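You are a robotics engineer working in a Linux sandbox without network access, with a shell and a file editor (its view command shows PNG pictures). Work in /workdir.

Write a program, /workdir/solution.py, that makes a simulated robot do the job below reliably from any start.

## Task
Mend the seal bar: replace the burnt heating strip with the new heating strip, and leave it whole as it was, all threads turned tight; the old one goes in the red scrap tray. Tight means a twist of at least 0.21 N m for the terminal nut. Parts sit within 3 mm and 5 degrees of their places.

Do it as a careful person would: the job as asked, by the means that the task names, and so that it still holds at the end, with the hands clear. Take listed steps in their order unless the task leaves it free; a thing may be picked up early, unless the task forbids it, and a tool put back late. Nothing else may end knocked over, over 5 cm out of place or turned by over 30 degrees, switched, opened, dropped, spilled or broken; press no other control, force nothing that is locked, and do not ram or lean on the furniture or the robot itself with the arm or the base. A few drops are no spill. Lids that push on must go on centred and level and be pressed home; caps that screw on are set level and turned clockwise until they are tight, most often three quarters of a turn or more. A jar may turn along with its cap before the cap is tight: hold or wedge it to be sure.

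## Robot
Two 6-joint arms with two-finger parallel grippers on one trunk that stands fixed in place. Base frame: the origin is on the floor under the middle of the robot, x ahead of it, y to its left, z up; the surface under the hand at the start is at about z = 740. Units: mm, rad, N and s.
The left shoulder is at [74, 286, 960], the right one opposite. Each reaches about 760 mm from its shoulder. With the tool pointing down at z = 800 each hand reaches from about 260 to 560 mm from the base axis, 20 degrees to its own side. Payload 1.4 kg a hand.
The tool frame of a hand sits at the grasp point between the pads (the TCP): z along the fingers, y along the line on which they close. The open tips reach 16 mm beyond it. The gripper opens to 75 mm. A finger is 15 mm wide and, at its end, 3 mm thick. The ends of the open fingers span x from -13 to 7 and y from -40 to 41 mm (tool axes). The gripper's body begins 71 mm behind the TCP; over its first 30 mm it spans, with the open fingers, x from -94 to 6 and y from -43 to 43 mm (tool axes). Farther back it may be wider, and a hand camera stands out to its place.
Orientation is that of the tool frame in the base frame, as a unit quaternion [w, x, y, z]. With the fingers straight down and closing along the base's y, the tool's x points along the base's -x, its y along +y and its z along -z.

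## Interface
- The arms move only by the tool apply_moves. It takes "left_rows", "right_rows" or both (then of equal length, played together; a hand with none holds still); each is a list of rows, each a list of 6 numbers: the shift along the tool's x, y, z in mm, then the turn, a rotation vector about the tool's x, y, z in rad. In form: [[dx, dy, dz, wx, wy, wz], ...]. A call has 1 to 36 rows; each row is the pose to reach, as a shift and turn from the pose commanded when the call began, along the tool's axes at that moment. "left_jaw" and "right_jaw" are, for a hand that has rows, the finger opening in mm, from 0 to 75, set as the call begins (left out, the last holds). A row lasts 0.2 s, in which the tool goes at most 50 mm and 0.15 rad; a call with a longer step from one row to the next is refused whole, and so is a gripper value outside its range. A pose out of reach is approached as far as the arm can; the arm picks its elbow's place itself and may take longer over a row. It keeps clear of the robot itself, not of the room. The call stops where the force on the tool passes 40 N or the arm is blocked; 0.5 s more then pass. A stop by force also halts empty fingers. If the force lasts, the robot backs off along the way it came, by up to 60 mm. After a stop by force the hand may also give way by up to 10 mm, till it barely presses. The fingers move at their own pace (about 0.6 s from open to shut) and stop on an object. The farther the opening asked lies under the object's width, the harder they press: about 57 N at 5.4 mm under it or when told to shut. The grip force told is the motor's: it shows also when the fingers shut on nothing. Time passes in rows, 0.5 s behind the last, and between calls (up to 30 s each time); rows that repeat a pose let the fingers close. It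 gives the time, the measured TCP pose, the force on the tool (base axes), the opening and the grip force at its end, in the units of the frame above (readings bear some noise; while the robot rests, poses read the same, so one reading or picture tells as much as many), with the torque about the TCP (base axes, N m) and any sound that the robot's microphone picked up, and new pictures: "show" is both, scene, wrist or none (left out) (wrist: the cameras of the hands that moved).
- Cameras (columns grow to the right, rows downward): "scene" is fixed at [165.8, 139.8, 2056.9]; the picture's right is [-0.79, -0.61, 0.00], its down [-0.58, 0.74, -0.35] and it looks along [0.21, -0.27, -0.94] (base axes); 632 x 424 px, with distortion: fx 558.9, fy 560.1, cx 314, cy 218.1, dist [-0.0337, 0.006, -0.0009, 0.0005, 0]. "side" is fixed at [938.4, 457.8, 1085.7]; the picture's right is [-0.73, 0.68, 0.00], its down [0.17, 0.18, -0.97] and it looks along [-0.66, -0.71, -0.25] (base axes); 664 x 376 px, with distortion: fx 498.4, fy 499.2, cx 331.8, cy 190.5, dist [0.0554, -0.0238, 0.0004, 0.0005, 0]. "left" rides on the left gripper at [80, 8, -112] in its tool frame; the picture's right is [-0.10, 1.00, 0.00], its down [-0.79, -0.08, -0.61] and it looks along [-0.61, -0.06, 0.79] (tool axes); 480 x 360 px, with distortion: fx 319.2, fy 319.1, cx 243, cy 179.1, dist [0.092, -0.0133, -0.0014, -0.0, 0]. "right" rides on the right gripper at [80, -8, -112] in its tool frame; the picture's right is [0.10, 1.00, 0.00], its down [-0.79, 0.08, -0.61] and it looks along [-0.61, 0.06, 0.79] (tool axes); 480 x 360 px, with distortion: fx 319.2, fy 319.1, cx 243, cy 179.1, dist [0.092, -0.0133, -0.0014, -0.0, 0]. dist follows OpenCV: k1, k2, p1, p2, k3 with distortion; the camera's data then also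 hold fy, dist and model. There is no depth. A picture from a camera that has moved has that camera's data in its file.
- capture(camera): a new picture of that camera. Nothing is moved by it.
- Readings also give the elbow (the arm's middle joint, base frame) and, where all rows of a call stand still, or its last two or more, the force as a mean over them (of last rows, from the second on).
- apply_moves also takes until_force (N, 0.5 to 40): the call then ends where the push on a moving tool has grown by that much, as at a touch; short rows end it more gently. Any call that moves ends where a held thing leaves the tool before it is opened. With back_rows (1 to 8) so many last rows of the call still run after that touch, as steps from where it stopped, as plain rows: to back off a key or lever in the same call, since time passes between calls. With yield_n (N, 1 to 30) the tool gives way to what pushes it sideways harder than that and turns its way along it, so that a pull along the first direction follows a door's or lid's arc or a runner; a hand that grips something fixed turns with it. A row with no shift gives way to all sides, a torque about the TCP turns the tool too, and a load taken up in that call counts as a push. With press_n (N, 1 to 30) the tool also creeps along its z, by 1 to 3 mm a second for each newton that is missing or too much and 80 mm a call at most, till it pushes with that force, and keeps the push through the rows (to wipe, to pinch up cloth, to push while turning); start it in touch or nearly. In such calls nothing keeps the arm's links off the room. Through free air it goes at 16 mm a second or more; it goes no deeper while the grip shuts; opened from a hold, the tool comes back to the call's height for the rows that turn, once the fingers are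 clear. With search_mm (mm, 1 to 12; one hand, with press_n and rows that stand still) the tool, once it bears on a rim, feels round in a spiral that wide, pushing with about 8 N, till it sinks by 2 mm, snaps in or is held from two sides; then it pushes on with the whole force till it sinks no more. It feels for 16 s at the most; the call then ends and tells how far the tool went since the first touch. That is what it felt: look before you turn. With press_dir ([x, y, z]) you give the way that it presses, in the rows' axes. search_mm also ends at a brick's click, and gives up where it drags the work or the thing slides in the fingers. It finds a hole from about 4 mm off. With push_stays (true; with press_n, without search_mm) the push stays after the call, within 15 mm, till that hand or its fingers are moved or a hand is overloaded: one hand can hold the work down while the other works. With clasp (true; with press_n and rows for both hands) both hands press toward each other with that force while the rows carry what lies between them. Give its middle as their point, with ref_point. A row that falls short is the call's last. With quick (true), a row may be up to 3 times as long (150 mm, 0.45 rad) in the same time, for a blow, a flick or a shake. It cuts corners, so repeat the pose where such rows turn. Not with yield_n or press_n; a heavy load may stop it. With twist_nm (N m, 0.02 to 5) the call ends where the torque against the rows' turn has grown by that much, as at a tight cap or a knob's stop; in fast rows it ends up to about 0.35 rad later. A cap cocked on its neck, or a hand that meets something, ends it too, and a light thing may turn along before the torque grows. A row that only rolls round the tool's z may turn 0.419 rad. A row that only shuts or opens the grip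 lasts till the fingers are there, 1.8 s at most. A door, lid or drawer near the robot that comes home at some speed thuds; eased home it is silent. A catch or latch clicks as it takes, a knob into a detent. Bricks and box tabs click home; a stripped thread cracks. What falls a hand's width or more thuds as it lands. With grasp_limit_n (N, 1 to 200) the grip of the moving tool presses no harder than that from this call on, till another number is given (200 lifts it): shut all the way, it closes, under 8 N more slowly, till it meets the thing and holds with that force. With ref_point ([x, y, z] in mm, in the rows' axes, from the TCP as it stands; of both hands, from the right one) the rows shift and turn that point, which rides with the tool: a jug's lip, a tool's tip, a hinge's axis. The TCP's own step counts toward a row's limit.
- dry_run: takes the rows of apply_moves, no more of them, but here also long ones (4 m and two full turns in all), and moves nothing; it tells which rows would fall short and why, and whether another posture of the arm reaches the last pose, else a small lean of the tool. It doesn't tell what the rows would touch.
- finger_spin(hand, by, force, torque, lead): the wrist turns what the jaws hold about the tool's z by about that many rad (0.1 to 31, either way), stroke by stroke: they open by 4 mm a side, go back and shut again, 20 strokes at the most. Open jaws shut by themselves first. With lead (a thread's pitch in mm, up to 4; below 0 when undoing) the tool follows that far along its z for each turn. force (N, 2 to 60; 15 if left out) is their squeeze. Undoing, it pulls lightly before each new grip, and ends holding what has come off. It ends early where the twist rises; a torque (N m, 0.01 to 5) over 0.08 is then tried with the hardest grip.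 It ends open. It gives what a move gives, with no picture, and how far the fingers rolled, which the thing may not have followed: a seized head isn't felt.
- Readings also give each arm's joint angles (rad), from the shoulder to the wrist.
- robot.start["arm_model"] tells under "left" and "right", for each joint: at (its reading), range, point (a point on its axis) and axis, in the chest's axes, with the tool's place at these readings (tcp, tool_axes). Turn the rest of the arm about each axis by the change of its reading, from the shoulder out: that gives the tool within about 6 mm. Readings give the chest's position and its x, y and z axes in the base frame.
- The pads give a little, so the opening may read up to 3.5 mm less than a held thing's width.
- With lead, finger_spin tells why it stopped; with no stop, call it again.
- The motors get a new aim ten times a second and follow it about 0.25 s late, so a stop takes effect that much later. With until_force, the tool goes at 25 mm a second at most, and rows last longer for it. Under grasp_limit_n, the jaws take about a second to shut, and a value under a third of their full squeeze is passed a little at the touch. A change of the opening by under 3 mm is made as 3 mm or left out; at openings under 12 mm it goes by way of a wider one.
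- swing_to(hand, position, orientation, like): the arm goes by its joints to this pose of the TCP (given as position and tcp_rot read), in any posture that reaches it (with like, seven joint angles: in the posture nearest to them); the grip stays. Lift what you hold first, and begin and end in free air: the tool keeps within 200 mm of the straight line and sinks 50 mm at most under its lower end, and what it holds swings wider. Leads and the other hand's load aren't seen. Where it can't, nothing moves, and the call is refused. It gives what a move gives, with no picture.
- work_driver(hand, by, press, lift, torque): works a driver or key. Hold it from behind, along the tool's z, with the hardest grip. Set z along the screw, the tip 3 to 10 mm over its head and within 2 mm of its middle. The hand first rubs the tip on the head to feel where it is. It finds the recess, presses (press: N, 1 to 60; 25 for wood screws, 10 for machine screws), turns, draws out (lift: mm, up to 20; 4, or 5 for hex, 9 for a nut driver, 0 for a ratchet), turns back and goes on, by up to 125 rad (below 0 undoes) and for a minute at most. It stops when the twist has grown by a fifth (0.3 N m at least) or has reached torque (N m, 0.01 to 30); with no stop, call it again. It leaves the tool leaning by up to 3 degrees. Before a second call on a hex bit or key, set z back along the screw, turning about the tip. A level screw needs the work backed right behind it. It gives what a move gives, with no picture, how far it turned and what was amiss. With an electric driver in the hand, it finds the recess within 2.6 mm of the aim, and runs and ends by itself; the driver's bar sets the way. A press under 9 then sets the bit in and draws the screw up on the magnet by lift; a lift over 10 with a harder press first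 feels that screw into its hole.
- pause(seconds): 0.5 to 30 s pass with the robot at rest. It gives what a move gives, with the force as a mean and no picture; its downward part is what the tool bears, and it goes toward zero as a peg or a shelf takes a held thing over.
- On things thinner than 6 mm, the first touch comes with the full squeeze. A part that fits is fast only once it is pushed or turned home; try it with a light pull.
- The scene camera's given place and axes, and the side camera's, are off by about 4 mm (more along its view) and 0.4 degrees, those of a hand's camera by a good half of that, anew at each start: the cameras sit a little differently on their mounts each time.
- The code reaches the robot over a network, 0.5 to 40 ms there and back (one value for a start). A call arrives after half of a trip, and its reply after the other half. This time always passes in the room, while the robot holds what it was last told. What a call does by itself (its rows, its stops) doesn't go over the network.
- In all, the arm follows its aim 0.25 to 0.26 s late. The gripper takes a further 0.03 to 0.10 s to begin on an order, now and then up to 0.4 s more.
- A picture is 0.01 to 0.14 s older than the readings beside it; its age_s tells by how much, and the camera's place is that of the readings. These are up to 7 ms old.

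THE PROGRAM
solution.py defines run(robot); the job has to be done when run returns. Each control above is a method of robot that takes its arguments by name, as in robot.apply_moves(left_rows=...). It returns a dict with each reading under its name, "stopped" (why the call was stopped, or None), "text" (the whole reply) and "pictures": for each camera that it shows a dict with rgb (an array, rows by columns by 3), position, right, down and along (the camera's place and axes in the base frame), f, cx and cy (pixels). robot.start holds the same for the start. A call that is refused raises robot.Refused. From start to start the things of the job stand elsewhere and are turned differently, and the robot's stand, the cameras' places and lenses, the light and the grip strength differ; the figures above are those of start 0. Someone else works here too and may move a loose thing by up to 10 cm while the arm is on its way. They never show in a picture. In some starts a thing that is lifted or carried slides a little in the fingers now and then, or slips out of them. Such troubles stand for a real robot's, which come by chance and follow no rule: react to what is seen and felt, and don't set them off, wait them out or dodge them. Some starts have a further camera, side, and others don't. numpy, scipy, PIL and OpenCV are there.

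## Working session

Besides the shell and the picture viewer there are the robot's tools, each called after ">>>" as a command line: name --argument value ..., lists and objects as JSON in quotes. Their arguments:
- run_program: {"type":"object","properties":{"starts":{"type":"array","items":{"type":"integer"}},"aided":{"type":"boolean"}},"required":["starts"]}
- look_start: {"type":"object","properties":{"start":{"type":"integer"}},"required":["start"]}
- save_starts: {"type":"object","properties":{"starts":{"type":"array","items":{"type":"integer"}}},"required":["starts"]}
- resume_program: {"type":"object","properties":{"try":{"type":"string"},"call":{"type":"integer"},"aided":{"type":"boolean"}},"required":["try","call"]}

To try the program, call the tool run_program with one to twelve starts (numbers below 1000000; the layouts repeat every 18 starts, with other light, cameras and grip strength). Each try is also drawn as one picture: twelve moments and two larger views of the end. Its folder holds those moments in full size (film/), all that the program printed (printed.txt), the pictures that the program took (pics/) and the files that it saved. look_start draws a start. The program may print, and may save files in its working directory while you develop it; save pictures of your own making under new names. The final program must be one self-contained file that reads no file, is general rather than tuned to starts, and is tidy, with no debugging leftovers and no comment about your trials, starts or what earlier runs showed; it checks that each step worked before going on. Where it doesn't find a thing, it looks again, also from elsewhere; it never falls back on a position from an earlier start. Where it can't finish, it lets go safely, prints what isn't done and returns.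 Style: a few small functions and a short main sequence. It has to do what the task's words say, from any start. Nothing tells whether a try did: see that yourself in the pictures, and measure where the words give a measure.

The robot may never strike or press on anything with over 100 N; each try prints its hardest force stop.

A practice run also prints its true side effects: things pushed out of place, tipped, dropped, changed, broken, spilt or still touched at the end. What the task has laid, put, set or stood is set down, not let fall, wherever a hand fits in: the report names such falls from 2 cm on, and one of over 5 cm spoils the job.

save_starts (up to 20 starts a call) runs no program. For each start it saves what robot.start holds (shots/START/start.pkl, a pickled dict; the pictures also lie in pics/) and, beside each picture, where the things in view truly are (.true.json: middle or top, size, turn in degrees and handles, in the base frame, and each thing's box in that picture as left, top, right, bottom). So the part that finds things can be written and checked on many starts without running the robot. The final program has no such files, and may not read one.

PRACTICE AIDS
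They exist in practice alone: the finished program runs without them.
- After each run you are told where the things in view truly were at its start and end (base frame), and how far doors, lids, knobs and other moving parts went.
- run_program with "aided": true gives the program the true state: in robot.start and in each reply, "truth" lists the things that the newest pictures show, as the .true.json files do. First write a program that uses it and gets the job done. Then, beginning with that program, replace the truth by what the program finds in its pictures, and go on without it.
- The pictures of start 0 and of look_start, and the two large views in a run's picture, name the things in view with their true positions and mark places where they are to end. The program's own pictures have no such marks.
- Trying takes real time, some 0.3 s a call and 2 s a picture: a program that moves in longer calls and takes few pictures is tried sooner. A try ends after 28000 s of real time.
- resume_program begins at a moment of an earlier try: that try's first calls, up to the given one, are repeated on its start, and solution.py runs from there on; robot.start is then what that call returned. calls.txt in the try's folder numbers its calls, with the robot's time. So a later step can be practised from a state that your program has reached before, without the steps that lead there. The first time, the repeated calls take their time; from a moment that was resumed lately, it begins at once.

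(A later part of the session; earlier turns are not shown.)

```bash
cd /workdir; sed -n 1,470p dev/main.py
```

```text
"""Replaces the burnt heating strip of a seal bar.

Every part is known as a small solid model. The scene camera finds the parts roughly. The hand cameras then lay the
models' outlines on their pictures, which tells where a part is, how it sits in the fingers and how far the arm's own
readings are off. Poses are 4 x 4 matrices; lengths are in mm and angles in rad.
"""
from contextlib import suppress
from copy import copy
from itertools import chain, product

import cv2
import numpy as np
from numpy.linalg import inv, norm
from scipy.linalg import block_diag
from scipy.ndimage import distance_transform_edt, label
from scipy.spatial import ConvexHull
from scipy.spatial.transform import Rotation

TABLE = 740.0       # height of the bench
STUD = 158.0        # the two studs stand this far from the middle of the bar
STUD_TOP = 65.0     # heights over the bench: the top of a stud,
SHANK = 54.0        # the shoulder under its thread
CARRY = 90.0        # and the level at which things are carried
CELL = 3.0          # grain of the map of the bench
MAP = np.mgrid[60:820:CELL, -640:500:CELL].transpose(1, 2, 0)
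LEANS = np.radians([0, 12, 22, 30, 38, 45])    # of the hand at work,
TILTS = np.radians(np.linspace(-30, 48, 6))    # and when it turns a fallen part over
NUT_TURNS = 6.0     # turns between a tight nut and a free one, at 1 mm a turn
FAINT = 0.2         # share of its outline by which a part counts as glimpsed,
SEEN = 0.33         # as seen
CLEAR = 0.47        # and as seen clearly
TIGHT = 0.38        # twist (N m) to be read at a tight nut, with the friction of the wrist,
AMPLE = 0.46        # and the one at which to stop at once
ATTEMPTS = 8
BEAM = (185, 455, 880)    # the beam that bears the arms, with some room round it, ends at this x, y and z
DOWN = np.diag([-1.0, 1, -1, 1])    # the tool, pointing down
TAPS = [0.85 * k ** 0.5 * np.array([np.cos(2.4 * k), np.sin(2.4 * k)]) for k in range(28)]    # where to feel for a stud


class Mishap(Exception):
    """A step did not work out."""


# ---------------------------------------------------------------- poses

def pose(p=(0, 0, 0), turn=(0, 0, 0)):
    T = np.eye(4)
    T[:3, :3] = turn if np.shape(turn) == (3, 3) else Rotation.from_rotvec(turn).as_matrix()
    T[:3, 3] = p
    return T


def flat(x=0.0, y=0.0, z=0.0, yaw=0.0):
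    c, s = np.cos(yaw), np.sin(yaw)
    return np.array([[c, -s, 0, x], [s, c, 0, y], [0, 0, 1, z], [0, 0, 0, 1.0]])


def pinch(p, heading=0.0, lean=0.0):
    """The tool pose with the fingertips at p, pointing down and leaning so that they point towards the heading."""
    return flat(*p, heading) @ pose(turn=(0, np.pi - lean, 0)) @ flat(1.2 - 6.1 * lean, 0, -14.7)


def gap(A, B):
    """The shift and turn that lead from pose B to pose A."""
    return np.r_[A[:3, 3] - B[:3, 3], Rotation.from_matrix(A[:3, :3] @ B[:3, :3].T).as_rotvec()]


def nudge(T, v):
    return pose(T[:3, 3] + v[:3], Rotation.from_rotvec(v[3:]).as_matrix() @ T[:3, :3])


def heading_of(T):
    return np.arctan2(T[1, 0], T[0, 0])


def up(T, height):
    return flat(z=height) @ T


def carry(T, points):
    return np.asarray(points, float) @ T[:3, :3].T + T[:3, 3]


def unit(v):
    return v / (norm(v, axis=-1, keepdims=True) + 1e-12)


def dot(a, b):
    return (a * b).sum(-1)


def levered(v):
    """Maps a small motion about one point to the same motion about the point v away."""
    return np.block([[np.eye(3), np.cross(np.eye(3), v).T], [np.zeros((3, 3)), np.eye(3)]])


def cell_of(p):
    return tuple(np.clip(np.rint((p[:2] - MAP[0, 0]) / CELL), 0, np.array(MAP.shape[:2]) - 1).astype(int))


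def leeway(*sigma):
    """The covariance of a pose, from three deviations in mm and three in degrees."""
    return np.diag(np.square(np.multiply(sigma, [1, 1, 1, *[np.pi / 180] * 3]))) + 1e-12 * np.eye(6)


def loose(mm, degrees):
    return leeway(mm, mm, 0.1, 0, 0, degrees)


# ---------------------------------------------------------------- models

GREEN, STEEL, BRASS, BLACK = (105, 135, 115), (150, 150, 150), (140, 105, 25), (35, 36, 38)
TAN, MICA, BURNT, BROWN, RED = (145, 105, 62), (170, 155, 120), (70, 50, 42), (62, 36, 28), (130, 35, 35)
PLATE = (151, 151, 151)
FLANKS = {BRASS: (90, 85, 25), PLATE: GREEN}    # upright faces of metal mirror the bench


def tone(colour):
    return np.log(np.add(colour, 20.0))


class Solid:
    """A convex body, with points along its edges (place, step to the next one, normals of both faces)."""

    def __init__(self, corners, colour, spacing=3.0):
        hull = ConvexHull(corners)
        self.corners, self.planes = hull.points[hull.vertices], np.unique(hull.equations.round(6), axis=0)
        self.tones = tone(np.where(np.abs(self.planes[:, 2:3]) > 0.5, colour, FLANKS.get(colour, colour)))
        rows = []
        for (i, k), j in np.ndenumerate(hull.neighbors):
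            n1, n2 = hull.equations[[i, j], :3]
            if spacing and i < j and n1 @ n2 < 0.9999:
                a, b = hull.points[np.delete(hull.simplices[i], k)]
                count = int(norm(b - a) / spacing) + 1
                rows += [[a + (b - a) * (s + 0.5) / count, (b - a) / count, n1, n2] for s in range(count)]
        self.edges = np.reshape(rows, (-1, 4, 3))


def box(x, y, z, colour, spacing=3.0):
    return Solid([(a, b, c) for a in x for b in y for c in z], colour, spacing)


def disc(x, radius, z, colour):
    turns = np.linspace(0, 2 * np.pi, 32 if radius > 6 else 16, endpoint=False)
    return Solid([(x + radius * np.cos(a), radius * np.sin(a), c) for a in turns for c in z], colour, 2.0)


def finger(side):
    """Only the tip has edges to be looked for; the rest just hides things."""
    cuts = [(14.7, -7, 0, 2.7), (-8, -26.4, 0.3, 6.7), (-45, -64, 0.3, 21), (-70, -94, -2, 30)]
    rings = [[(x, side * y, z) for x in (4.6, back) for y in (inner, outer)] for z, back, inner, outer in cuts]
    return [Solid(rings[k] + rings[k + 1], BLACK, 0 if k else 1.5) for k in range(3)]


ENDS = (1, -1)
YAWS = [flat(yaw=k * np.pi / 9) for k in range(18)]
FINGERS = {side: finger(side) for side in ENDS}
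PALM = [box((-94, 6), (-70, 70), (-100, -60), BLACK, 0)]
STAND = [box((-82, 160), (-430, 430), (793, 858), BLACK, 0)]
JIG = [box((-189.7, 189.7), (-33.5, 33.5), (0, 4), PLATE, 5)] + [
    box(np.multiply(a, x), np.multiply(b, y), (4, 18.7), STEEL)
    for a in ENDS for b in ENDS for x, y in (((161.5, 179), (19.5, 25.1)), ((179, 184.2), (2.5, 25.1)))]
BAR = [box((-175, 175), (-15.8, 15.8), (4, 26), STEEL, 4), box((-148, 148), (-3.5, 3.5), (26, 36), BROWN, 4)] + [
    disc(a * STUD, *rest) for a in ENDS
    for rest in ((10, (26, 36), BROWN), (2.95, (36, STUD_TOP), STEEL))]
EYELETS = [disc(a * STUD, 11, (0.5, 3.6), BRASS) for a in ENDS]
NEW_STRIP, OLD_STRIP = ([box((-148.5, 148.5), (-7, 7), (0, 4), colour, 4)] + EYELETS for colour in (MICA, BURNT))
COVER = [box((-144, 144), (-10.9, 10.9), (13, 16), TAN)] + [box((-144, 144), (a * 8, a * 10.9), (0, 13), TAN) for a in ENDS]
CLAMP = [box((-13, 13), (-13, 13), (0, 14), BLACK, 2), box((13, 26), (-13, 13), (3.5, 14), BLACK, 2),
         disc(0, 3.7, (-0.02, 14.02), (8, 8, 8))]
NUT = [disc(0, 14.04, (5, 16), BRASS), disc(0, 7, (0, 5), BRASS), disc(0, 3.4, (-0.02, 16.02), (55, 52, 20))]
REST = [box((-102, 102), (-13, 13), (0, 3), PLATE, 5)] + [box((a * 102, a * 118), (-50, 50), (0, 14), PLATE) for a in ENDS]
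TRAY = [box((-186, 186), (-39, 39), (0, 4), RED, 0)] + [    # only the outside of its rim shows as an edge
    box(np.multiply(a, x), np.multiply(a, y), z, RED, spacing) for a in ENDS for x, y, z, spacing in (
        ((-186, 186), (35, 41.5), (0, 24), 0), ((-176, 176), (41, 41.8), (22, 24), 5),
        ((183, 189), (-38, 38), (0, 24), 0), ((188.5, 189.3), (-28, 28), (22, 24), 3))]


class Part:
    """A thing and its place. `turns` are the yaws at which it looks the same, `falls` the other ways in which it can
    lie, `span` its length and width between the fingers, `grips` the points and headings at which the fingertips may
    hold it, `spare` more of these that only serve off the bar, `core` the point by which it is turned over, `seat` its
    place on the bar, `rims` the levels at which it may catch on the way there and `tail` the distance to the end of a
    long part."""

    def __init__(self, name, solids, place=None, turns=2, falls=(), span=(0, 0), grips=(), spare=(), core=(0, 0, 0),
                 seat=np.eye(4), rims=(), tail=0.0):
        self.name, self.solids, self.place = name, solids, place
        self.span, self.grips, self.spare, self.core, self.seat, self.tail = span, grips, spare, core, seat, tail
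        self.rims = np.subtract(rims, seat[2, 3])
        self.turns = [flat(yaw=2 * np.pi * k / turns) for k in range(turns)]
        self.rests = [pose(turn=np.radians((roll, pitch, 0))) for roll, pitch in ((0, 0), *falls)]
        self.lay = self.refuge = None     # where it last lay, and where it can be set down
        self.lost = self.astray = False   # whether it has to be found anew, and whether it may lie askew on something
        self.undone = 0.0                 # the turns by which it is unscrewed

    def at(self, place):
        twin = copy(self)
        twin.place = place
        return twin

    def moved(self, motion):
        return self.at(motion @ self.place)

    def corners(self):
        return carry(self.place, np.concatenate([solid.corners for solid in self.solids]))

    def width(self, grip):
        return norm(self.span * grip[:2, 1])

    def resting(self, place, level):
        """The place, raised or lowered till the part touches the level."""
        return up(place, level - self.at(place).corners()[:, 2].min())

    def fallen(self):
        return self.astray or self.place[2, 2] < 0.999


# ---------------------------------------------------------------- seeing

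class View:
    """A picture and the place of its camera."""

    def __init__(self, pic, place=None):
        self.pic, self.rgb, self.f, self.slopes = pic, pic["rgb"].astype(np.float32), pic["f"], {}
        axes = Rotation.from_matrix(np.column_stack([pic["right"], pic["down"], pic["along"]])).as_matrix()
        self.place = pose(pic["position"], axes) if place is None else place

    def pixels(self, xy):
        k1, k2, p1, p2, k3 = self.pic.get("dist", np.zeros(5))
        x, y = xy[..., 0], xy[..., 1]
        r2 = np.minimum(x * x + y * y, 1.5)
        k = 1 + r2 * (k1 + r2 * (k2 + r2 * k3))
        u = x * k + 2 * p1 * x * y + p2 * (r2 + 2 * x * x)
        v = y * k + 2 * p2 * x * y + p1 * (r2 + 2 * y * y)
        return np.stack([self.f * u + self.pic["cx"], self.pic.get("fy", self.f) * v + self.pic["cy"]], -1)

    def shows(self, xy):
        px = self.pixels(xy)
        return ((px > 3) & (px < np.array(self.rgb.shape[1::-1]) - 4)).all(-1)

    def sample(self, image, xy):
        return cv2.remap(image, self.pixels(xy).astype(np.float32), None, cv2.INTER_LINEAR)

    def slope(self, blur):
        """The colour gradients along columns and rows, relative to the brightness round about."""
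        if blur not in self.slopes:
            smooth = cv2.GaussianBlur(self.rgb, (0, 0), blur)
            level = cv2.GaussianBlur(self.rgb, (0, 0), 3 + 1.5 * blur) + 0.18 * self.rgb.mean()
            gain = 2.5 * np.hypot(blur, 1.0) / 8
            self.slopes[blur] = [cv2.Sobel(smooth, cv2.CV_32F, *d) * gain / level for d in ((1, 0), (0, 1))]
        return self.slopes[blur]

    def rays(self, z):
        """The rays to the cells of the map at the level z."""
        c = carry(inv(self.place), np.insert(MAP, 2, z, axis=2))
        return c[..., :2] / np.maximum(c[..., 2:], 1)

    def from_above(self, z):
        """The picture laid out on the map at the level z, in tones relative to the bench's green; nan where unseen."""
        rgb, shown = self.sample(cv2.GaussianBlur(self.rgb, (0, 0), 0.7), self.rays(z)), self.shows(self.rays(z))
        greenness = 3 * rgb[..., 1] - 2 * rgb[..., 0] - rgb[..., 2]
        bench = np.median(rgb[shown & (greenness >= np.percentile(greenness[shown], 80))], axis=0)
        return np.where(shown[..., None], tone(rgb * np.divide(GREEN, bench)) - tone(GREEN), np.nan)

    def drawn(self, parts, z):
        """The same as it would be with nothing but the parts on the bench."""
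        tones = cast(self.place, parts, self.rays(z).reshape(-1, 2))[1] - tone(GREEN)
        return cv2.GaussianBlur(tones.reshape(*MAP.shape[:2], 3), (0, 0), 0.9)


def cast(camera, parts, xy):
    """The depth, tone and normal of what the rays through xy meet first."""
    rays = np.c_[xy, np.ones(len(xy))]
    depth, tones, normal = np.full(len(xy), 1e5), np.tile(tone(GREEN), (len(xy), 1)), np.zeros((len(xy), 3))
    for part in parts:
        T = inv(camera) @ part.place
        for solid in part.solids:
            c, hit = carry(T, solid.corners), np.arange(len(xy))
            if c[:, 2].min() > 1:
                span = c[:, :2] / c[:, 2:]
                hit = np.flatnonzero(((xy >= span.min(0)) & (xy <= span.max(0))).all(1))
            n = solid.planes[:, :3] @ T[:3, :3].T
            rate = rays[hit] @ n.T + 1e-12
            t = (n @ T[:3, 3] - solid.planes[:, 3]) / rate
            entries = np.where(rate < 0, t, -np.inf)
            enter = entries.max(1)
            good = (enter < np.where(rate > 0, t, np.inf).min(1)) & (enter > 0) & (enter < depth[hit])
            hit, face = hit[good], entries.argmax(1)[good]
            depth[hit], tones[hit], normal[hit] = enter[good], solid.tones[face], n[face]
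    return depth, tones, normal


class Outline:
    """The points on the edges of the movers that a view should show, with the change of colour expected at each."""

    def __init__(self, view, movers, others):
        rows = []
        for part in movers:
            T = inv(view.place) @ part.place
            rows.append(np.concatenate([solid.edges for solid in part.solids]) @ T[:3, :3].T)
            rows[-1][:, 0] += T[:3, 3]
        P, along, n1, n2 = np.concatenate(rows).transpose(1, 0, 2)
        front1, front2 = (P * n1).sum(1) < 0, (P * n2).sum(1) < 0
        keep = np.where((n1 * n2).sum(1) < 0.85, front1 | front2, front1 != front2) & (P[:, 2] > 30)
        keep[keep] = view.shows(P[keep, :2] / P[keep, 2:])
        P, along = P[keep], along[keep]
        xy = P[:, :2] / P[:, 2:]
        step = (along[:, :2] - xy * along[:, 2:]) / P[:, 2:] * view.f
        across = unit(step[:, ::-1] * [1, -1])
        rays = np.concatenate([xy + across * s / view.f for s in (0, -1.5, 1.5)])
        depth, tones, normal = (np.split(a, 3) for a in cast(view.place, movers + others, rays))
        change = tones[2] - tones[1]
        keep = (depth[0] > P[:, 2] - 0.3) & (change.any(1) | (norm(np.cross(normal[1], normal[2]), axis=1) > 0.7))
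        brighter = change.mean(1, keepdims=True)
        unsure = np.abs(brighter) < 0.45    # gloss and shade may make either side the brighter one
        seek, either = unit(change - np.where(unsure, 1, 0.8) * brighter), 0.6 * unsure[:, 0]
        contrast = 0.6 * (seek * change).sum(1) + 0.2 * either
        weight = np.minimum(norm(step, axis=1) / 5, 1) * np.minimum(contrast / 0.25, 1)
        self.view, self.P, self.xy, self.across, self.weight = view, P[keep], xy[keep], across[keep], weight[keep]
        self.seek, self.either = np.float32(seek / contrast[:, None])[keep], np.float32(either / contrast)[keep]

    def match(self, xy, blur, pick=slice(None)):
        """How much of the expected change the picture has at xy (guesses by points by 2)."""
        across = np.float32(self.across[pick])
        slope = sum(self.view.sample(image, xy) * across[:, [k]] for k, image in enumerate(self.view.slope(blur)))
        return np.einsum("hnc,nc->hn", slope, self.seek[pick]) + np.abs(slope @ np.full(3, 1 / 3, "f")) * self.either[pick]

    def motion(self, frame):
        """How the points move in the picture with shifts along and turns about the axes of the frame."""
        F = inv(self.view.place) @ frame
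        axes, lever = F[:3, :3].T, self.P - F[:3, 3]
        d = np.stack([np.broadcast_to(a, lever.shape) for a in axes] + [np.cross(a, lever) for a in axes])
        return (d[..., :2] - self.xy * d[..., 2:]) / self.P[:, 2:]

    def measure(self, reach):
        """For each point, the pixels to the nearest fitting edge of the picture and how clear that edge is."""
        s = np.arange(-reach, reach + 0.1, 0.5)
        r = self.match(self.xy + s[:, None, None] * self.across / self.view.f, 0.7)
        peak = (r[1:-1] >= r[:-2]) & (r[1:-1] > r[2:])
        worth = np.where(peak, np.tanh(r[1:-1]), 0) * np.exp(-1.1 * (s[1:-1, None] / reach) ** 2)
        k, i = worth.argmax(0) + 1, np.arange(len(self.xy))
        a, b, c = r[k - 1, i], r[k, i], r[k + 1, i]
        offset = s[k] + 0.25 * np.clip((a - c) / np.minimum(a - 2 * b + c, -1e-6), -1, 1)
        return offset, np.where(worth.max(0) > 0, np.clip(1.5 * np.tanh(b) - 0.3, 0, 1), 0)

    def guess(self, frame, root, tries):
        """The best of many random motions, refined on ever sharper pictures."""
        rng = np.random.default_rng(0)
        pick = rng.permutation(len(self.P))[:250]
        J, weight = np.tensordot(root.T, self.motion(frame)[:, pick], 1), self.weight[pick]
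        pull = (J * self.across[pick]).sum(2) * self.view.f
        guesses = np.r_[np.zeros((1, 6)), rng.normal(size=(tries, 6)) * 1.2]
        for blur, scatter in ((3, 5), (3, 3), (3, 2), (1.5, 1.5), (1.5, 1), (1.5, 0.7), (0.7, 0.5), (0.7, 0.5)):
            r = np.tanh(np.maximum(self.match(self.xy[pick] + np.tensordot(guesses, J, 1), blur, pick), -0.2))
            score = r @ weight / weight.sum() - (0.003 + 0.6 / self.weight.sum()) * (guesses ** 2).sum(1)
            best = guesses[np.argsort(-score)[:30]]
            spread = np.linalg.cholesky(inv(pull @ pull.T / len(pick) * 4 / scatter ** 2 + np.eye(6) * 5 / scatter))
            guesses = np.r_[best, np.repeat(best, 15, 0) + rng.normal(size=(450, 6)) @ spread.T]
        return root @ best[0]


def fit(view, movers, others, frame, doubt, tries=600):
    """Lays the outline of the movers on the picture, within the doubt about their pose along the axes of the frame.
    Gives the motion that does it, the share of the outline that was found and what that tells about the pose."""
    x, prior = np.zeros(6), inv(doubt)
    for reach in [0, 0] * (tries > 0) + [4, 3, 2.5, 2.5]:
        motion, here = frame @ pose(x[:3], x[3:]) @ inv(frame), frame @ pose(x[:3])
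        outline = Outline(view, [part.moved(motion) for part in movers], others)
        if outline.weight.sum() < 6:
            return np.eye(4), 0.0, np.zeros((6, 6))
        if not reach:
            x += outline.guess(here, np.linalg.cholesky(doubt) * (0.4 if x.any() else 1), tries)
            continue
        offset, clear = outline.measure(reach)
        J, step = (outline.motion(here) * outline.across).sum(2).T * view.f, np.zeros(6)
        for _ in range(6):
            w = outline.weight * clear / (1 + ((offset - J @ step) / (reach / 4)) ** 2)
            info = J.T @ (J * w[:, None])
            step = np.linalg.solve(info + prior, J.T @ (w * offset) - prior @ x)
        x += step
    share = outline.weight @ (clear * (np.abs(offset - J @ step) < 1.2)) / (outline.weight.sum() + 2)
    return frame @ pose(x[:3], x[3:]) @ inv(frame), share, info


def wary_fit(view, movers, others, frame, narrow, wide, margin):
    """The fit within the narrow doubt, unless one within the wide doubt finds more of the outline by the margin."""
    near = fit(view, movers, others, frame, narrow, 1000)
    far = fit(view, movers, others, frame, wide, 3000) if near[1] + margin < 0.8 else near
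    return far if far[1] > near[1] + margin else near


def likely_places(view, movers, odds, backdrop=None):
    """Some places for the first mover at which a drawing of all the movers best explains how the picture differs from
    a backdrop, or from the bare bench. Each comes with its likeness, weighted by the odds of its cell of the map."""
    origin = movers[0].place[:3, 3]
    corners = np.concatenate([part.corners() for part in movers])
    size = int(norm(corners - origin, axis=1).max() / CELL) + 6
    grid = (np.indices((2 * size + 1,) * 2) - size) * CELL
    depth, tones, _ = cast(pose(origin + [0, 0, 5000], (np.pi, 0, 0)), movers, grid.reshape(2, -1).T * [1, -1] / 5000)
    solid, by_hue = (depth < 1e4).reshape(grid.shape[1:]), np.eye(3) - 0.2
    drawing = np.dstack([(tones - tone(GREEN)).reshape(*solid.shape, 3) @ by_hue, solid, distance_transform_edt(~solid) < 3])
    drawing = cv2.GaussianBlur(np.float32(drawing), (0, 0), 0.7)
    level = origin[2] + 5000 - np.median(depth[depth < 1e4])
    behind = np.nan_to_num(backdrop(level)) @ by_hue if backdrop else np.zeros((*odds.shape, 3))
    change = np.nan_to_num(view.from_above(level)) @ by_hue - behind
    seen = np.float32(np.dstack([2 * change, -2 * dot(change, behind), dot(change, change), -2 * behind, dot(behind, behind)]))
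    best, yaws = np.zeros((2, *MAP.shape[:2]))
    for yaw in np.arange(-np.pi / len(movers[0].turns), np.pi / len(movers[0].turns), 2.0 / size):
        turned = cv2.warpAffine(drawing, cv2.getRotationMatrix2D((size, size), np.degrees(yaw), 1), solid.shape)
        tones, covered, near = np.split(turned, [3, 4], axis=2)
        kernels = np.dstack([tones, covered, near, tones * covered, covered ** 2])
        sums = [cv2.filter2D(seen[..., k], -1, kernels[..., k]) for k in range(9)]
        likeness = odds * sum(sums[:4]) / (sum(sums[4:]) + 1.05 * (tones ** 2).sum())
        yaws[likeness > best], best = yaw, np.maximum(best, likeness)
    for _ in range(4):
        cell = np.unravel_index(best.argmax(), best.shape)
        if best[cell] > 0.35:
            yield best[cell], flat(*MAP[cell], 0, yaws[cell]) @ flat(*-origin[:2]) @ movers[0].place
        best[norm(MAP - MAP[cell], axis=2) < 30] = 0


def search(view, movers, others, odds):
    """Motions that bring the movers to where the picture seems to show them, each with how surely it does."""
    for likeness, place in likely_places(view, movers, odds):
        rough = place @ inv(movers[0].place)
        fine, share, _ = fit(view, [part.moved(rough) for part in movers], others, pose(place[:3, 3]), loose(6, 1.5))
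        yield (likeness + share) / 2, fine @ rough


# ---------------------------------------------------------------- the arms

class Errors:
    """Learns from sightings how far a hand truly is from where it is read. It is a Gaussian process over the offsets
    of the joints, their sag under the hand's weight, an offset of the whole stand and one of the tool. The joints'
    offsets also change with the posture and partly with each move."""
    FIXED = np.r_[np.radians([0.6, 0.6, 0.6, 2.5, 1.5, 3.3]), np.radians([0, 0.15, 0.15, 0.7, 0.5, 0.5]),
                  10, 10, 3, np.radians([0.6, 0.6, 0.3]), 2, 2, 2.5, np.radians([0.25, 0.25, 0.25])] ** 2
    BY_POSTURE = np.r_[np.radians([0.13, 0.15, 0.08, 0.12, 0.2, 0.2]), np.zeros(18)] ** 2
    PASSING = np.r_[np.radians([0.13, 0.07, 0.04, 0.06, 0.06, 0.06]), np.zeros(18)] ** 2

    def __init__(self):
        self.states, self.errors, self.noises = [np.zeros((0, 6)), np.zeros(0), np.zeros((0, 6, 24))], [], []
        self.inverse, self.weights = np.zeros((0, 0)), np.zeros(0)

    def kinship(self, a, b):
        apart = ((a[0][:, None] - b[0]) ** 2).sum(2)[..., None]
        fresh = 0.7 ** np.abs(a[1][:, None] - b[1])[..., None]
        shared = self.FIXED + self.BY_POSTURE * np.exp(-apart) + self.PASSING * np.exp(-10 * apart) * fresh
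        blocks = (a[2][:, None] * shared[:, :, None]) @ b[2].transpose(0, 2, 1)
        return blocks.transpose(0, 2, 1, 3).reshape(6 * len(a[0]), 6 * len(b[0]))

    def mean(self, state):
        return self.kinship(state, self.states) @ self.weights

    def doubt(self, state):
        k = self.kinship(state, self.states)
        return self.kinship(state, state) - k @ self.inverse @ k.T

    def learn(self, state, error, noise):
        self.states = [np.concatenate(pair)[-120:] for pair in zip(self.states, state)]
        self.errors, self.noises = [*self.errors, error][-120:], [*self.noises, noise][-120:]
        self.inverse = inv(self.kinship(self.states, self.states) + block_diag(*self.noises))
        self.weights = self.inverse @ np.concatenate(self.errors)


class Arm:
    """One arm. Its goals are true poses of the tool; it allows for the errors of its readings and for friction."""
    JOINTS = [0, 1, 3, 4, 5, 6]
    PLAY = 0.003       # backlash of the first joint
```

```bash
cd /workdir; sed -n 470,960p dev/main.py
```

```text
    PLAY = 0.003       # backlash of the first joint
    STRETCHED = 0.3    # the least bend of the elbow

    def __init__(self, robot, side, waiting):
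        start, model = robot.start, robot.start["arm_model"][side]
        chest = pose(start["chest position"], Rotation.from_matrix(np.transpose(start["chest axes"])).as_matrix())
        self.robot, self.side, self.waiting = robot, side, waiting
        self.zero, self.limits, axes, points = (np.array(model[k])[self.JOINTS] for k in ("at", "range", "axis", "point"))
        self.axes, self.points = unit(axes @ chest[:3, :3].T), carry(chest, points)
        self.tool = chest @ pose(model["tcp"], Rotation.from_matrix(np.transpose(model["tool_axes"])).as_matrix())
        self.errors, self.moves, self.bias, self.link = Errors(), 0, np.zeros(6), self.zero[0]
        self.load = self.width = self.hold = self.gripped = self.aside = self.view = None
        self.aim = self.read(start)
        self.mount = inv(self.where()) @ View(start["pictures"][side]).place

    def chain(self, q):
        """The tool's pose as read at the joint angles q, and its Jacobian."""
        T, axes, points = np.eye(4), [], []
        for axis, point, R in zip(self.axes, self.points, Rotation.from_rotvec(self.axes * (q - self.zero)[:, None]).as_matrix()):
            axes.append(T[:3, :3] @ axis)
            points.append(carry(T, point))
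            T = T @ pose(point - R @ point, R)
        T = T @ self.tool
        return T, np.c_[np.cross(axes, T[:3, 3] - np.array(points)), axes].T

    def solve(self, goal, q, rounds=30):
        """Joint angles near q at which the tool is read at the goal, and by how much they miss it."""
        scale = np.array([1, 1, 1, 200, 200, 200.0])
        for _ in range(rounds):
            T, J = self.chain(q)
            miss, J = gap(goal, T) * scale, J * scale[:, None]
            if norm(miss) < 0.02:
                break
            give = inv(J.T @ J + 9 * np.eye(6))
            step = give @ J.T @ miss
            step += give[2] / give[2, 2] * max(0, self.STRETCHED - q[2] - step[2])
            q = np.clip(q + step / max(1, 2 * np.abs(step).max()), *self.limits.T)
        return q, norm(miss)

    def bearing(self, p):
        return np.arctan2(p[1] - self.points[0, 1], p[0] - self.points[0, 0])

    def strain(self, T, heights):
        """How badly a pose of the tool suits the arm: stretched, twisted, near the robot or near other things."""
        corners = carry(T, [(97, 0, -111), (6, 50, -70), (6, -50, -70), (-94, 35, -56), (-94, -35, -56)])
        bearing = self.bearing(T[:3, 3])
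        backwards = (flat(yaw=-bearing) @ T)[1, 1] < -0.3
        far = norm(carry(T, (0, 0, -200))[:2] - self.points[0, :2]) > 540
        room = min(norm(corners[0, :2] - self.points[0, :2]) - 80, (np.abs(corners) - BEAM).max(1).min())
        ahead = (np.abs(T[:3, 3]) - BEAM)[:2].max()
        if backwards or far or room < 0 or ahead < 10:
            return np.inf
        q, miss = self.solve(T, np.array([bearing * self.axes[0, 2], 0.6, 1.4, 1.0, np.pi / 2, 0]), 6)
        q, miss = self.solve(self.misread(T, q), q, 6)
        if miss > 0.5 or (np.abs(q[:, None] - self.limits) < 0.17).any():
            return np.inf
        overlap = max(heights[cell_of(p)] + 5 - p[2] for p in corners)
        close = max(0, 1 - room / 30) ** 2 * 2 + (max(0, 75 - ahead) / 70) ** 2
        return 6 * max(0, 1.2 - q[2]) ** 2 + 0.15 * q[5] ** 2 + close + (overlap > 0) * (3 + overlap / 4)

    def effort(self, T, heights):
        """The strain of working at a pose and of hovering over it."""
        strain = self.strain(T, heights)
        return strain if strain == np.inf else strain + 0.3 * min(15, self.strain(up(T, TABLE + CARRY + 25 - T[2, 3]), heights))

    def read(self, reply):
        """Takes in the readings of a reply and gives the angles of the motors."""
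        def get(name):
            return np.array(reply[f"{self.side}_{name}"], float)
        T = pose(get("position"), Rotation.from_quat(np.roll(get("tcp_rot"), -1)).as_matrix())
        motors = self.solve(T, get("joint angles")[self.JOINTS])[0]
        self.link = np.clip(self.link, motors[0] - self.PLAY, motors[0] + self.PLAY)
        self.q, self.opening, self.twist = np.r_[self.link, motors[1:]], float(get("opening")), get("moment")[2]
        self.place_load()
        return motors

    def state(self, q):
        """The posture, the count of moves and how each source of error moves the tool."""
        T, J = self.chain(q)
        weight = (levered(T[:3, :3] @ (-5, 0, -110)) @ J)[2] / 100
        sources = np.c_[J, J * weight, levered(T[:3, 3] - [400, 0, TABLE]), block_diag(T[:3, :3], T[:3, :3])]
        return q[None], np.array([self.moves]), sources[None]

    def where(self):
        return nudge(self.chain(self.q)[0], self.errors.mean(self.state(self.q)))

    def misread(self, T, q):
        """The pose that is read when the tool is truly at T, in a posture near q."""
        return nudge(T, -self.errors.mean(self.state(q)))

    def place_load(self):
        if self.load:
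            self.load.place = self.where() @ self.hold

    def pinches(self):
        """Whether the fingers are shut on something of the width that they were after."""
        return -3.5 < self.opening - self.width < 0.7

    def holds(self):
        return self.load is not None and abs(self.opening - self.width) < 4

    def unload(self, place):
        """Notes that the load now rests at the place, and gives it."""
        part, self.load = self.load, None
        part.place, part.astray = place, False
        return part

    def holding(self, place, z=0.0, spot=(0, 0), rise=0.0, sway=0.0):
        """The pose of the tool that has the load z over a place and at a spot along that place's axes. The far end of a
        long load is higher by `rise` and to the side by `sway`."""
        tail = self.load.tail
        turn = np.array([0, -rise, sway]) / (2 * tail or np.inf)
        return up(place, z) @ pose((spot[0] - tail, spot[1], 0), turn) @ flat(tail) @ inv(self.hold)

    def hand(self):
        T = self.where()
        return [Part("finger", FINGERS[s], T @ flat(y=s * self.opening / 2)) for s in ENDS] + [Part("palm", PALM, T)]

    def polar(self, T):
        """A pose as its bearing, its heading from there, and the shift and turn that are left without these two."""
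        bearing = self.bearing(T[:3, 3])
        T = inv(flat(*self.points[0], bearing)) @ T
        heading = np.arctan2(-T[0, 1], T[1, 1])
        return np.r_[bearing, heading, T[:3, 3], gap(flat(yaw=-heading) @ T, DOWN)[3:]]

    def track(self, goals, pace):
        """The joint angles along a way through the goals that curves round the shoulder."""
        T, q, path = self.where(), self.q, []
        for goal in goals:
            start, end, v = self.polar(T), self.polar(goal), gap(goal, T)
            count = int(max(norm(v[:3]) / pace, norm(v[3:]) / 0.14, abs(sum((end - start)[:2])) / 0.14)) + 1
            for bearing, heading, *rest in np.linspace(start, end, count + 1)[1:]:
                point = flat(*self.points[0], bearing) @ flat(*rest[:3], heading) @ pose(turn=rest[3:]) @ DOWN
                for _ in range(2):
                    q, miss = self.solve(self.misread(point, q), q)
                if miss > 15:
                    raise Mishap(f"the {self.side} arm cannot reach its goal")
                path.append(q)
            T = goal
        return path

    def led(self, path):
        """Adds to each joint the lead that its friction asks for."""
        reach = norm(self.where()[:2, 3] - self.points[0, :2])
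        slack = np.array([6.5, 3 + 0.025 * reach, 7, 5, 5.7, 5.3]) * 1e-3
        lead, aims = np.clip(self.aim - self.bias - self.q, -slack, slack), []
        for before, q in zip([self.q] + path, path):
            lead = np.clip(lead + (q - before) / 0.0015 * slack, -slack, slack)
            aims.append(q + lead + self.bias)
        return aims

    def split(self, a, b):
        v = gap(self.chain(a)[0], self.chain(b)[0])
        if norm(v[:3]) < 48 and norm(v[3:]) < 0.148:
            return [b]
        return self.split(a, (a + b) / 2) + self.split((a + b) / 2, b)

    def send(self, aims, **options):
        """Plays the aims of the joints as rows. Gives why they were stopped, if they were."""
        while aims:
            steps = [q for a, b in zip([self.aim] + aims, aims) for q in self.split(a, b)]
            back, batch, aims = inv(self.chain(self.aim)[0]), steps[:36], steps[36:]
            rows = [gap(back @ self.chain(q)[0], np.eye(4)).round(7).tolist() for q in batch]
            reply = self.robot.apply_moves(**{f"{self.side}_rows": rows}, **options)
            short = reply["stopped"] or "out of reach" in reply["text"]    # the robot then aims at where it has got to
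            for q in [] if short else batch:
                self.link = np.clip(self.link, q[0] - 2 * self.PLAY, q[0] + 2 * self.PLAY)
            self.moves += 1
            motors = self.read(reply)
            self.aim = motors if short else batch[-1]
            if reply["stopped"]:
                return reply["stopped"]
        return None

    def move(self, *goals, pace=35.0, jaw=None, twist=None):
        """Sets the fingers, if asked to, and then passes through the goals. Only a given twist may cut that short."""
        path, options = self.track(goals, pace), {}
        if jaw is not None:
            options[f"{self.side}_jaw"] = float(jaw)
        if twist:
            options["twist_nm"] = twist
        stopped = self.send([self.aim] * (jaw is not None) + self.led(path), **options)
        if stopped and not twist:
            raise Mishap(stopped)
        return path

    def goto(self, *goals, **options):
        """A move through free air, from which the arm also learns how it sags."""
        before = self.q
        target = self.move(*goals, **options)[-1]
        self.bias += 0.2 * np.clip(target - self.q, -0.006, 0.006) * (np.abs(self.q - before) > 0.004)

    def rise(self, pace=20.0):
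        """Straight up, till the fingertips or what they hold can pass over everything on the bench."""
        lowest = self.load.corners()[:, 2].min() if self.load else self.where()[2, 3] - 15
        if lowest < TABLE + CARRY - 5:
            self.move(up(self.where(), TABLE + CARRY - lowest), pace=pace)

    def folded(self, bearing):
        return flat(*self.points[0, :2], 0, bearing) @ pinch((190, 0, TABLE + 250))

    def tuck(self, aside=0.0):
        """Folds the arm up near its shoulder, out of the way of the other arm and of the scene camera."""
        self.rise()
        bearing = self.waiting - aside * np.sign(self.points[0, 1])
        self.goto(self.folded(self.bearing(self.where()[:3, 3])), self.folded(bearing), pace=45)
        self.aside = aside

    def picture(self):
        """Takes a picture by the hand's camera. The fingertips in the first one tell how the camera sits."""
        self.view = View(self.robot.capture(camera=self.side)["pictures"][self.side], self.where() @ self.mount)
        if not self.errors.errors:
            T, hand = self.where(), self.hand()
            frame = pose(self.view.place[:3, 3], T[:3, :3])
            motion, share, _ = fit(self.view, hand[:2], hand[2:], frame, leeway(2.5, 2.5, 2.5, 0, 0, 0))
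            if share > 0.35:
                self.mount = inv(motion @ T) @ self.view.place
                self.view.place = T @ self.mount

    def doubt(self):
        return 2 * self.errors.doubt(self.state(self.q)) + leeway(0.5, 0.5, 0.5, 0.15, 0.15, 0.15)

    def learn(self, seen, info, doubt):
        """Takes in the pose at which the tool was seen, given a doubt about the things that showed it."""
        noise = 2 * inv(info + inv(leeway(50, 50, 50, 10, 10, 10))) + leeway(0.18, 0.18, 0.18, 0.08, 0.08, 0.08)
        self.errors.learn(self.state(self.q), gap(seen, self.chain(self.q)[0]), noise + doubt)
        self.place_load()
        self.view.place = self.where() @ self.mount

    def orient(self, firm, slack, others):
        """Corrects the arm by the firm parts in the last picture; the slack ones help to find them. Tells whether they
        were seen clearly."""
        T, others, doubt = self.where(), others + self.hand(), self.doubt()
        wide = 6 * doubt + leeway(2, 2, 2, 0.7, 0.7, 0.7) if self.errors.errors else doubt
        rough, share, _ = wary_fit(self.view, firm + slack, others, pose(T[:3, 3]), doubt, wide, 0.04)
        firm, slack = ([part.moved(rough) for part in parts] for parts in (firm, slack))
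        fine, sure, info = fit(self.view, firm, slack + others, pose((rough @ T)[:3, 3]), leeway(3, 3, 3, 1, 1, 1), 0)
        clear = min(share, sure) > SEEN and max(share, sure) > CLEAR
        if clear:
            self.learn(inv(fine @ rough) @ T, info, 0)
        return clear

    def sight(self, movers, others, doubt, tries=600, least=SEEN):
        """Fits standing parts to the last picture and shares the misfit out between the arm's error and the parts'
        place. Gives the motion that corrects that place, or None if the picture does not show them."""
        T, place = self.where(), movers[0].place
        there, back = levered(place[:3, 3] - T[:3, 3]), levered(T[:3, 3] - place[:3, 3])
        both = doubt + there @ self.doubt() @ there.T
        motion, share, info = fit(self.view, movers, others + self.hand(), pose(place[:3, 3]), both, tries)
        if share < least:
            return None
        self.learn(nudge(T, -back @ gap(motion @ place, place)), there.T @ info @ there, back @ doubt @ back.T)
        free = np.diag(doubt) > np.diag(leeway(0.2, 0.2, 0.2, 0.01, 0.01, 0.01))
        return nudge(place, gap(self.where() @ inv(T) @ motion @ place, place) * free) @ inv(place)

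    def sight_load(self, others):
        """Finds how the load sits in the fingers; it may have slid. The pitch of a long load does not show."""
        T, others = self.where(), others + self.hand()
        if not self.holds():
            raise Mishap(f"the {self.load.name} has left the fingers")
        self.load.place = T @ self.gripped
        firm, slid = leeway(1, 0.4, 0.5, 0.4, 0.4, 0.4), leeway(3, 0.4, 5, 0.5, 0.5 if self.load.tail else 5, 0.5)
        pads = T @ flat(z=12)
        motion, share, _ = wary_fit(self.view, [self.load], others, pads, firm, slid, 0.15)
        if share > SEEN:
            self.hold = inv(T) @ motion @ self.load.place
            if norm(gap(motion @ pads, pads)[:3]) > 3:
                self.gripped = self.hold
        self.place_load()


# ---------------------------------------------------------------- the bench

class Bench:
    """What is on the bench, and what the arms can do with it."""

    def __init__(self, robot):
        self.robot, self.arms = robot, [Arm(robot, "left", 0.0), Arm(robot, "right", -1.45)]
        self.top, self.jig, self.bar = Part("bench top", [], np.eye(4)), Part("jig", JIG), Part("seal bar", BAR)
        self.tray, self.rest = Part("scrap tray", TRAY), Part("strip rest", REST)
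        self.new = Part("new strip", NEW_STRIP, span=(338, 14), grips=[((-134, 0, -5), 0)],
                        seat=flat(z=36), rims=(STUD_TOP, SHANK), tail=STUD)
        self.old = Part("burnt strip", OLD_STRIP, span=(338, 14), grips=[((x, 0, -4.5), 0) for x in (-40, 40, 100)],
                        seat=flat(z=36), tail=STUD)
        self.cover = Part("cover", COVER, falls=[(90, 0), (-90, 0), (180, 0)], span=(288, 22), grips=[((-120, 0, 4), 0)],
                          core=(0, 0, 8), seat=flat(z=27), rims=[40], tail=144)
        self.clamps = [Part("end clamp", CLAMP, turns=1, falls=[(90, 0), (-90, 0), (180, 0), (0, -90)], span=(39, 26),
                            grips=[((2, 0, 2), 0), ((2, 0, 2), np.pi)], core=(6.5, 0, 7),
                            spare=[((6.5, 0, 2), np.pi / 2), ((6.5, 0, 2), -np.pi / 2)],
                            seat=flat(end * STUD, 0, 40, np.pi * (end > 0)), rims=(STUD_TOP, SHANK)) for end in ENDS]
        self.nuts = [Part("terminal nut", NUT, turns=12, falls=[(0, 35), (0, 90), (0, 180)], span=(28, 28),
                          grips=[((0, 0, 2.5), 0)], core=(0, 0, 10.5),
                          seat=flat(end * STUD, 0, SHANK), rims=[STUD_TOP]) for end in ENDS]
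        self.mounted = [self.bar, self.old, self.cover, *self.clamps, *self.nuts]
        self.parts, self.strange, self.at_first = [], np.zeros(MAP.shape[:2]), None
        self.attempt, self.dice = 0, np.random.default_rng(0)

    def but(self, *parts):
        return [part for part in self.parts if part not in parts]

    def whim(self):
        """A random cost that makes a step go another way after it has failed twice."""
        return 0.6 * max(0, self.attempt - 1) * self.dice.random()

    def heights(self, *ignored):
        """For each cell of the map, the top of the highest thing within 30 mm; unknown things count as tall."""
        top = TABLE + 100.0 * self.strange
        for part in self.but(*ignored):
            for solid in part.solids:
                corners, inside = carry(part.place, solid.corners), np.zeros(top.shape, np.uint8)
                cv2.fillConvexPoly(inside, cv2.convexHull(np.int32([cell_of(c)[::-1] for c in corners])), 1)
                top = np.maximum(top, inside * corners[:, 2].max())
        return cv2.dilate(top, cv2.getStructuringElement(cv2.MORPH_ELLIPSE, (2 * int(30 / CELL) + 1,) * 2))

    def cramped(self):
        """For each cell of the map, the share of its surroundings that is taken up by other things or hard to reach."""
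        reach = np.min([norm(MAP - arm.points[0, :2], axis=2) for arm in self.arms], axis=0)
        hard = np.pad((self.heights() > TABLE + CARRY)[1:-1, 1:-1], 1, constant_values=True) | (abs(reach - 390) > 190)
        return cv2.GaussianBlur(np.float32(hard), (0, 0), 70 / CELL, borderType=cv2.BORDER_REPLICATE)

    def tops(self, points, ignored):
        """The height of whatever stands at each of the points."""
        depth = cast(pose((0, 0, TABLE + 5e4), (np.pi, 0, 0)), self.but(ignored), points[:, :2] * (1, -1) / 5e4)[0]
        return TABLE + np.maximum(0, 5e4 - depth)

    def spots(self, part):
        """The places at which a part can lie on a free patch of the bench."""
        room = distance_transform_edt(np.pad(self.heights(part)[1:-1, 1:-1] == TABLE, 1)) * CELL > (3 if part.tail else 14)
        spots = [flat(*p, TABLE, k * np.pi / 8) for p in MAP[::10, ::10][room[::10, ::10]] for k in range(16)]
        line = np.outer(np.linspace(-part.tail, part.tail, 7 if part.tail else 1), (1, 0, 0))
        return [spot for spot in spots if all(room[cell_of(p)] for p in carry(spot, line))]

    # ------------------------------------------------------------ looking

    def overviews(self):
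        """Pictures of the whole bench by the scene camera: with the idle arms tucked away, and with them elsewhere."""
        for aside in (0.0, 0.7, 0.0):
            for arm in self.arms:
                if not arm.load and arm.aside != aside:
                    arm.tuck(aside)
            yield View(self.robot.capture(camera="scene")["pictures"]["scene"])

    def find(self, movers, near=None, view=None):
        """Finds parts anywhere on the bench, or within reach of a place, and gives the picture that showed them."""
        others, stand = self.but(*movers), Part("stand", STAND, np.eye(4))
        odds = MAP[..., 0] > 0 if near is None else norm(MAP - near[:2, 3], axis=2) < 150
        for view in chain([view] if view else [], self.overviews()):
            worth, motion = max(search(view, movers, [*others, stand], odds), key=lambda f: f[0], default=(0, None))
            if worth > 0.55:
                for part in movers:
                    part.place = motion @ part.place
                self.parts = others + movers
                return view
        raise Mishap(f"the {movers[0].name} is not to be seen")

    def survey(self):
        for part in self.mounted:
            part.place = up(part.seat, TABLE)
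        self.jig.place, self.tray.place, self.rest.place, self.new.place = (flat(z=TABLE + z) for z in (0, 0, 0, 14))
        view = self.find([self.jig, *self.mounted])
        view = self.find([self.tray], view=view)
        view = self.find([self.new], view=view)
        view = self.find([self.rest], self.new.place, view)
        tones = cv2.medianBlur(np.float32(np.nan_to_num(view.from_above(TABLE), nan=-9)), 3)
        green = (np.abs(tones - tones.mean(2, keepdims=True)).max(2) < 0.07) & (np.abs(tones.mean(2) + 0.1) < 0.5)
        self.strange = cv2.morphologyEx(np.uint8(~green & (self.heights() == TABLE)), cv2.MORPH_OPEN, np.ones((3, 3)))
        self.at_first = view, [part.moved(np.eye(4)) for part in self.parts]

    def look(self, arm, *targets):
        """Takes a picture by the hand, and by it corrects the arm, the bar, the targets and the load. Tells whether the
        bar was seen clearly."""
        arm.picture()
        firm = [part for part in self.mounted if part is self.bar or part in self.nuts and part not in targets]
        slack = [part for part in self.mounted if part not in firm and (part.tail or part not in targets)]
        clear = arm.orient([self.jig, *firm], slack, self.but(self.jig, *firm, *slack))
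        if not arm.errors.errors:
            raise Mishap(f"the {arm.side} hand does not see the jig")
        if clear:
            centred = self.jig.place @ inv(self.bar.place)    # the bar has a little play in its jig
            motion = arm.sight([part.moved(centred) for part in firm], self.but(*firm), loose(0.8, 0.3), 0, CLEAR)
            for part in self.mounted if motion is not None else []:
                part.place = motion @ centred @ part.place
        for part in targets:
            if part in self.clamps and part in self.mounted:
                swivels = [self.bar.place @ part.seat @ turn for turn in YAWS]
                part.place = self.likeliest(arm, part, self.doubt(part), swivels)[0]
            self.pin(arm, part, self.doubt(part), FAINT if part.fallen() else SEEN)
            if part in self.mounted:
                part.place[2, 3] = max(part.place[2, 3], TABLE + part.seat[2, 3])
        if arm.load:
            arm.sight_load(self.but(arm.load))
        return clear

    def doubt(self, part, mm=4):
        """How far a part may be from where it is thought to be."""
        if part in self.mounted and part in self.nuts:
            return leeway(0.5, 0.5, 2, 0, 0, 0)
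        axes = block_diag(flat(yaw=heading_of(part.place))[:3, :3], part.place[:3, :3])
        if part in self.mounted and part is self.cover:
            return axes @ leeway(6, 1.5, 0.1, 0, 0, 0.7) @ axes.T
        if part.astray:
            return axes @ leeway(mm, mm, mm / 2, 8, *((3, 1.5) if part.tail else (8, 8))) @ axes.T
        return loose(1.5 if part in self.mounted else mm, 10 if part in self.clamps + self.nuts else 0.7)

    def likeliest(self, arm, part, doubt, guesses):
        """The place near one of the guesses at which a part fits the hand's last picture best, and how well it does."""
        def tried(T):
            motion, share, _ = fit(arm.view, [part.at(T)], self.but(part) + arm.hand(), pose(T[:3, 3]), doubt)
            return motion @ T, share - 0.03 * (part in self.mounted) * norm(gap(T, part.place)[3:])

        return max(map(tried, guesses), key=lambda found: found[1])

    def pin(self, arm, part, doubt, least):
        """Corrects the place of a part by the hand's last picture."""
        motion = arm.sight([part], self.but(part), doubt, 600, least)
        part.lost = motion is None
        if part.lost:
            raise Mishap(f"the {part.name} is not seen at its place")
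        part.place = motion @ part.place

    def vantages(self, arms, part, points, away):
        """Arms and their poses for a look at one of some points of a part, the best first. It shows best from its side,
        except for the end of a long one."""
        heights, views = self.heights(), []
        for arm, p, heading, lean in product(arms, carry(part.place, points), np.linspace(-1.2, 1.2, 5), LEANS[:5]):
            T = pinch(p, arm.bearing(p) + heading, lean) @ flat(30, 0, -away)
            askance = lean ** 4 if part.tail else 1 - abs(T[:3, 1] @ part.place[:3, 0]) + abs(lean - 0.5)
            views.append((arm.strain(T, heights) + askance + 0.6 * (arm.aside is not None) + self.whim(), arm, T))
        return [(arm, T) for cost, arm, T in sorted(views, key=lambda view: view[0]) if cost < np.inf]

    def peer(self, part, points):
        """Looks from some way off at one of some points of a part. Gives the arm."""
        for arm, T in self.vantages(self.arms, part, points, 100)[:3]:
            with suppress(Mishap):
                self.use(arm, T[:3, 3])
                arm.goto(T, jaw=45)
                self.look(arm)
                return arm
        raise Mishap(f"neither hand can look at the {part.name}")

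    def hanging(self, part):
        """The ways in which a small part near a stud may hang aslant on its tip."""
        tips = [self.bar.place @ up(clamp.seat, STUD_TOP - 6 - clamp.seat[2, 3]) for clamp in self.clamps]
        slants = [flat(yaw=yaw) @ pose(turn=(roll, 0.65, 0)) for yaw, roll in product(np.linspace(-0.6, 0.6, 5), repeat=2)]
        return [tip @ slant for tip in tips for slant in slants if not part.tail and norm((tip - part.place)[:2, 3]) < 50]

    def examine(self, part):
        """Finds how a part lies that may have fallen over or onto something."""
        for least in SEEN, CLEAR if self.attempt < 3 else SEEN:
            arm = self.peer(part, [np.add(part.core, (0.85 * end * part.tail, 0, 0)) for end in ENDS])
            below = self.tops(carry(part.place, np.concatenate([solid.edges[:, 0] for solid in part.solids])), part)
            levels = np.unique(np.percentile(below, (10, 60, 97), method="nearest").round())
            middle = flat(*carry(part.place, part.core)[:2], 0, heading_of(part.place))
            guesses = [part.resting(middle @ turn @ rest @ pose(-np.array(part.core)), z)
                       for turn, rest, z in product(YAWS[:1] if part.tail else YAWS, part.rests, levels)]
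            last, part.astray = part.place, False
            part.place, level_share = self.likeliest(arm, part, self.doubt(part, 7), guesses)
            if levels.max() > TABLE:
                part.astray = True
                place, share = self.likeliest(arm, part, self.doubt(part, 7), [last, part.place, *guesses, *self.hanging(part)])
                part.astray = share > level_share + 0.08
                part.place = place if part.astray else part.place
            self.pin(arm, part, self.doubt(part, 7), least)

    def use(self, arm, p):
        """Clears the way for an arm to work at p. The first time, it learns its errors by looking at the jig."""
        self.withdraw(arm)
        arm.rise()
        if arm.aside is not None:
            arm.goto(arm.folded(np.clip(arm.bearing(p) * arm.axes[0, 2], 0, 1) * arm.axes[0, 2]), pace=45, jaw=45)
        arm.aside = None
        if not arm.errors.errors:
            for _, T in self.vantages([arm], self.bar, [(x, 0, 30) for x in (-130, 130)], 140)[:3]:
                with suppress(Mishap):
                    arm.goto(T)
                    return self.look(arm)

    # ------------------------------------------------------------ taking and putting

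    def crowding(self, part, T):
        """How much stands where the fingers have to go to take the part, or between them."""
        half = part.width(inv(part.place) @ T) / 2
        points = carry(T, [(x, side * y, z) for z in range(14, -70, -7) for x in (6, 0.9 * z - 21)
                           for y in np.linspace(half - 6, half + 15 - z / 4, 5) for side in ENDS])
        room = np.maximum(points[:, 2] - 3, part.corners()[:, 2].min() + 2) - self.tops(points, part)
        return np.sqrt(-0.5 * room[room < 0].sum())

    def plan(self, part, support, places):
        """The easiest way to move a part to one of the places on a support: its cost, the arm, the grip, the turn of the
        part and the number of the place."""
        def awkward(T):    # a long part had better not be swung round
```

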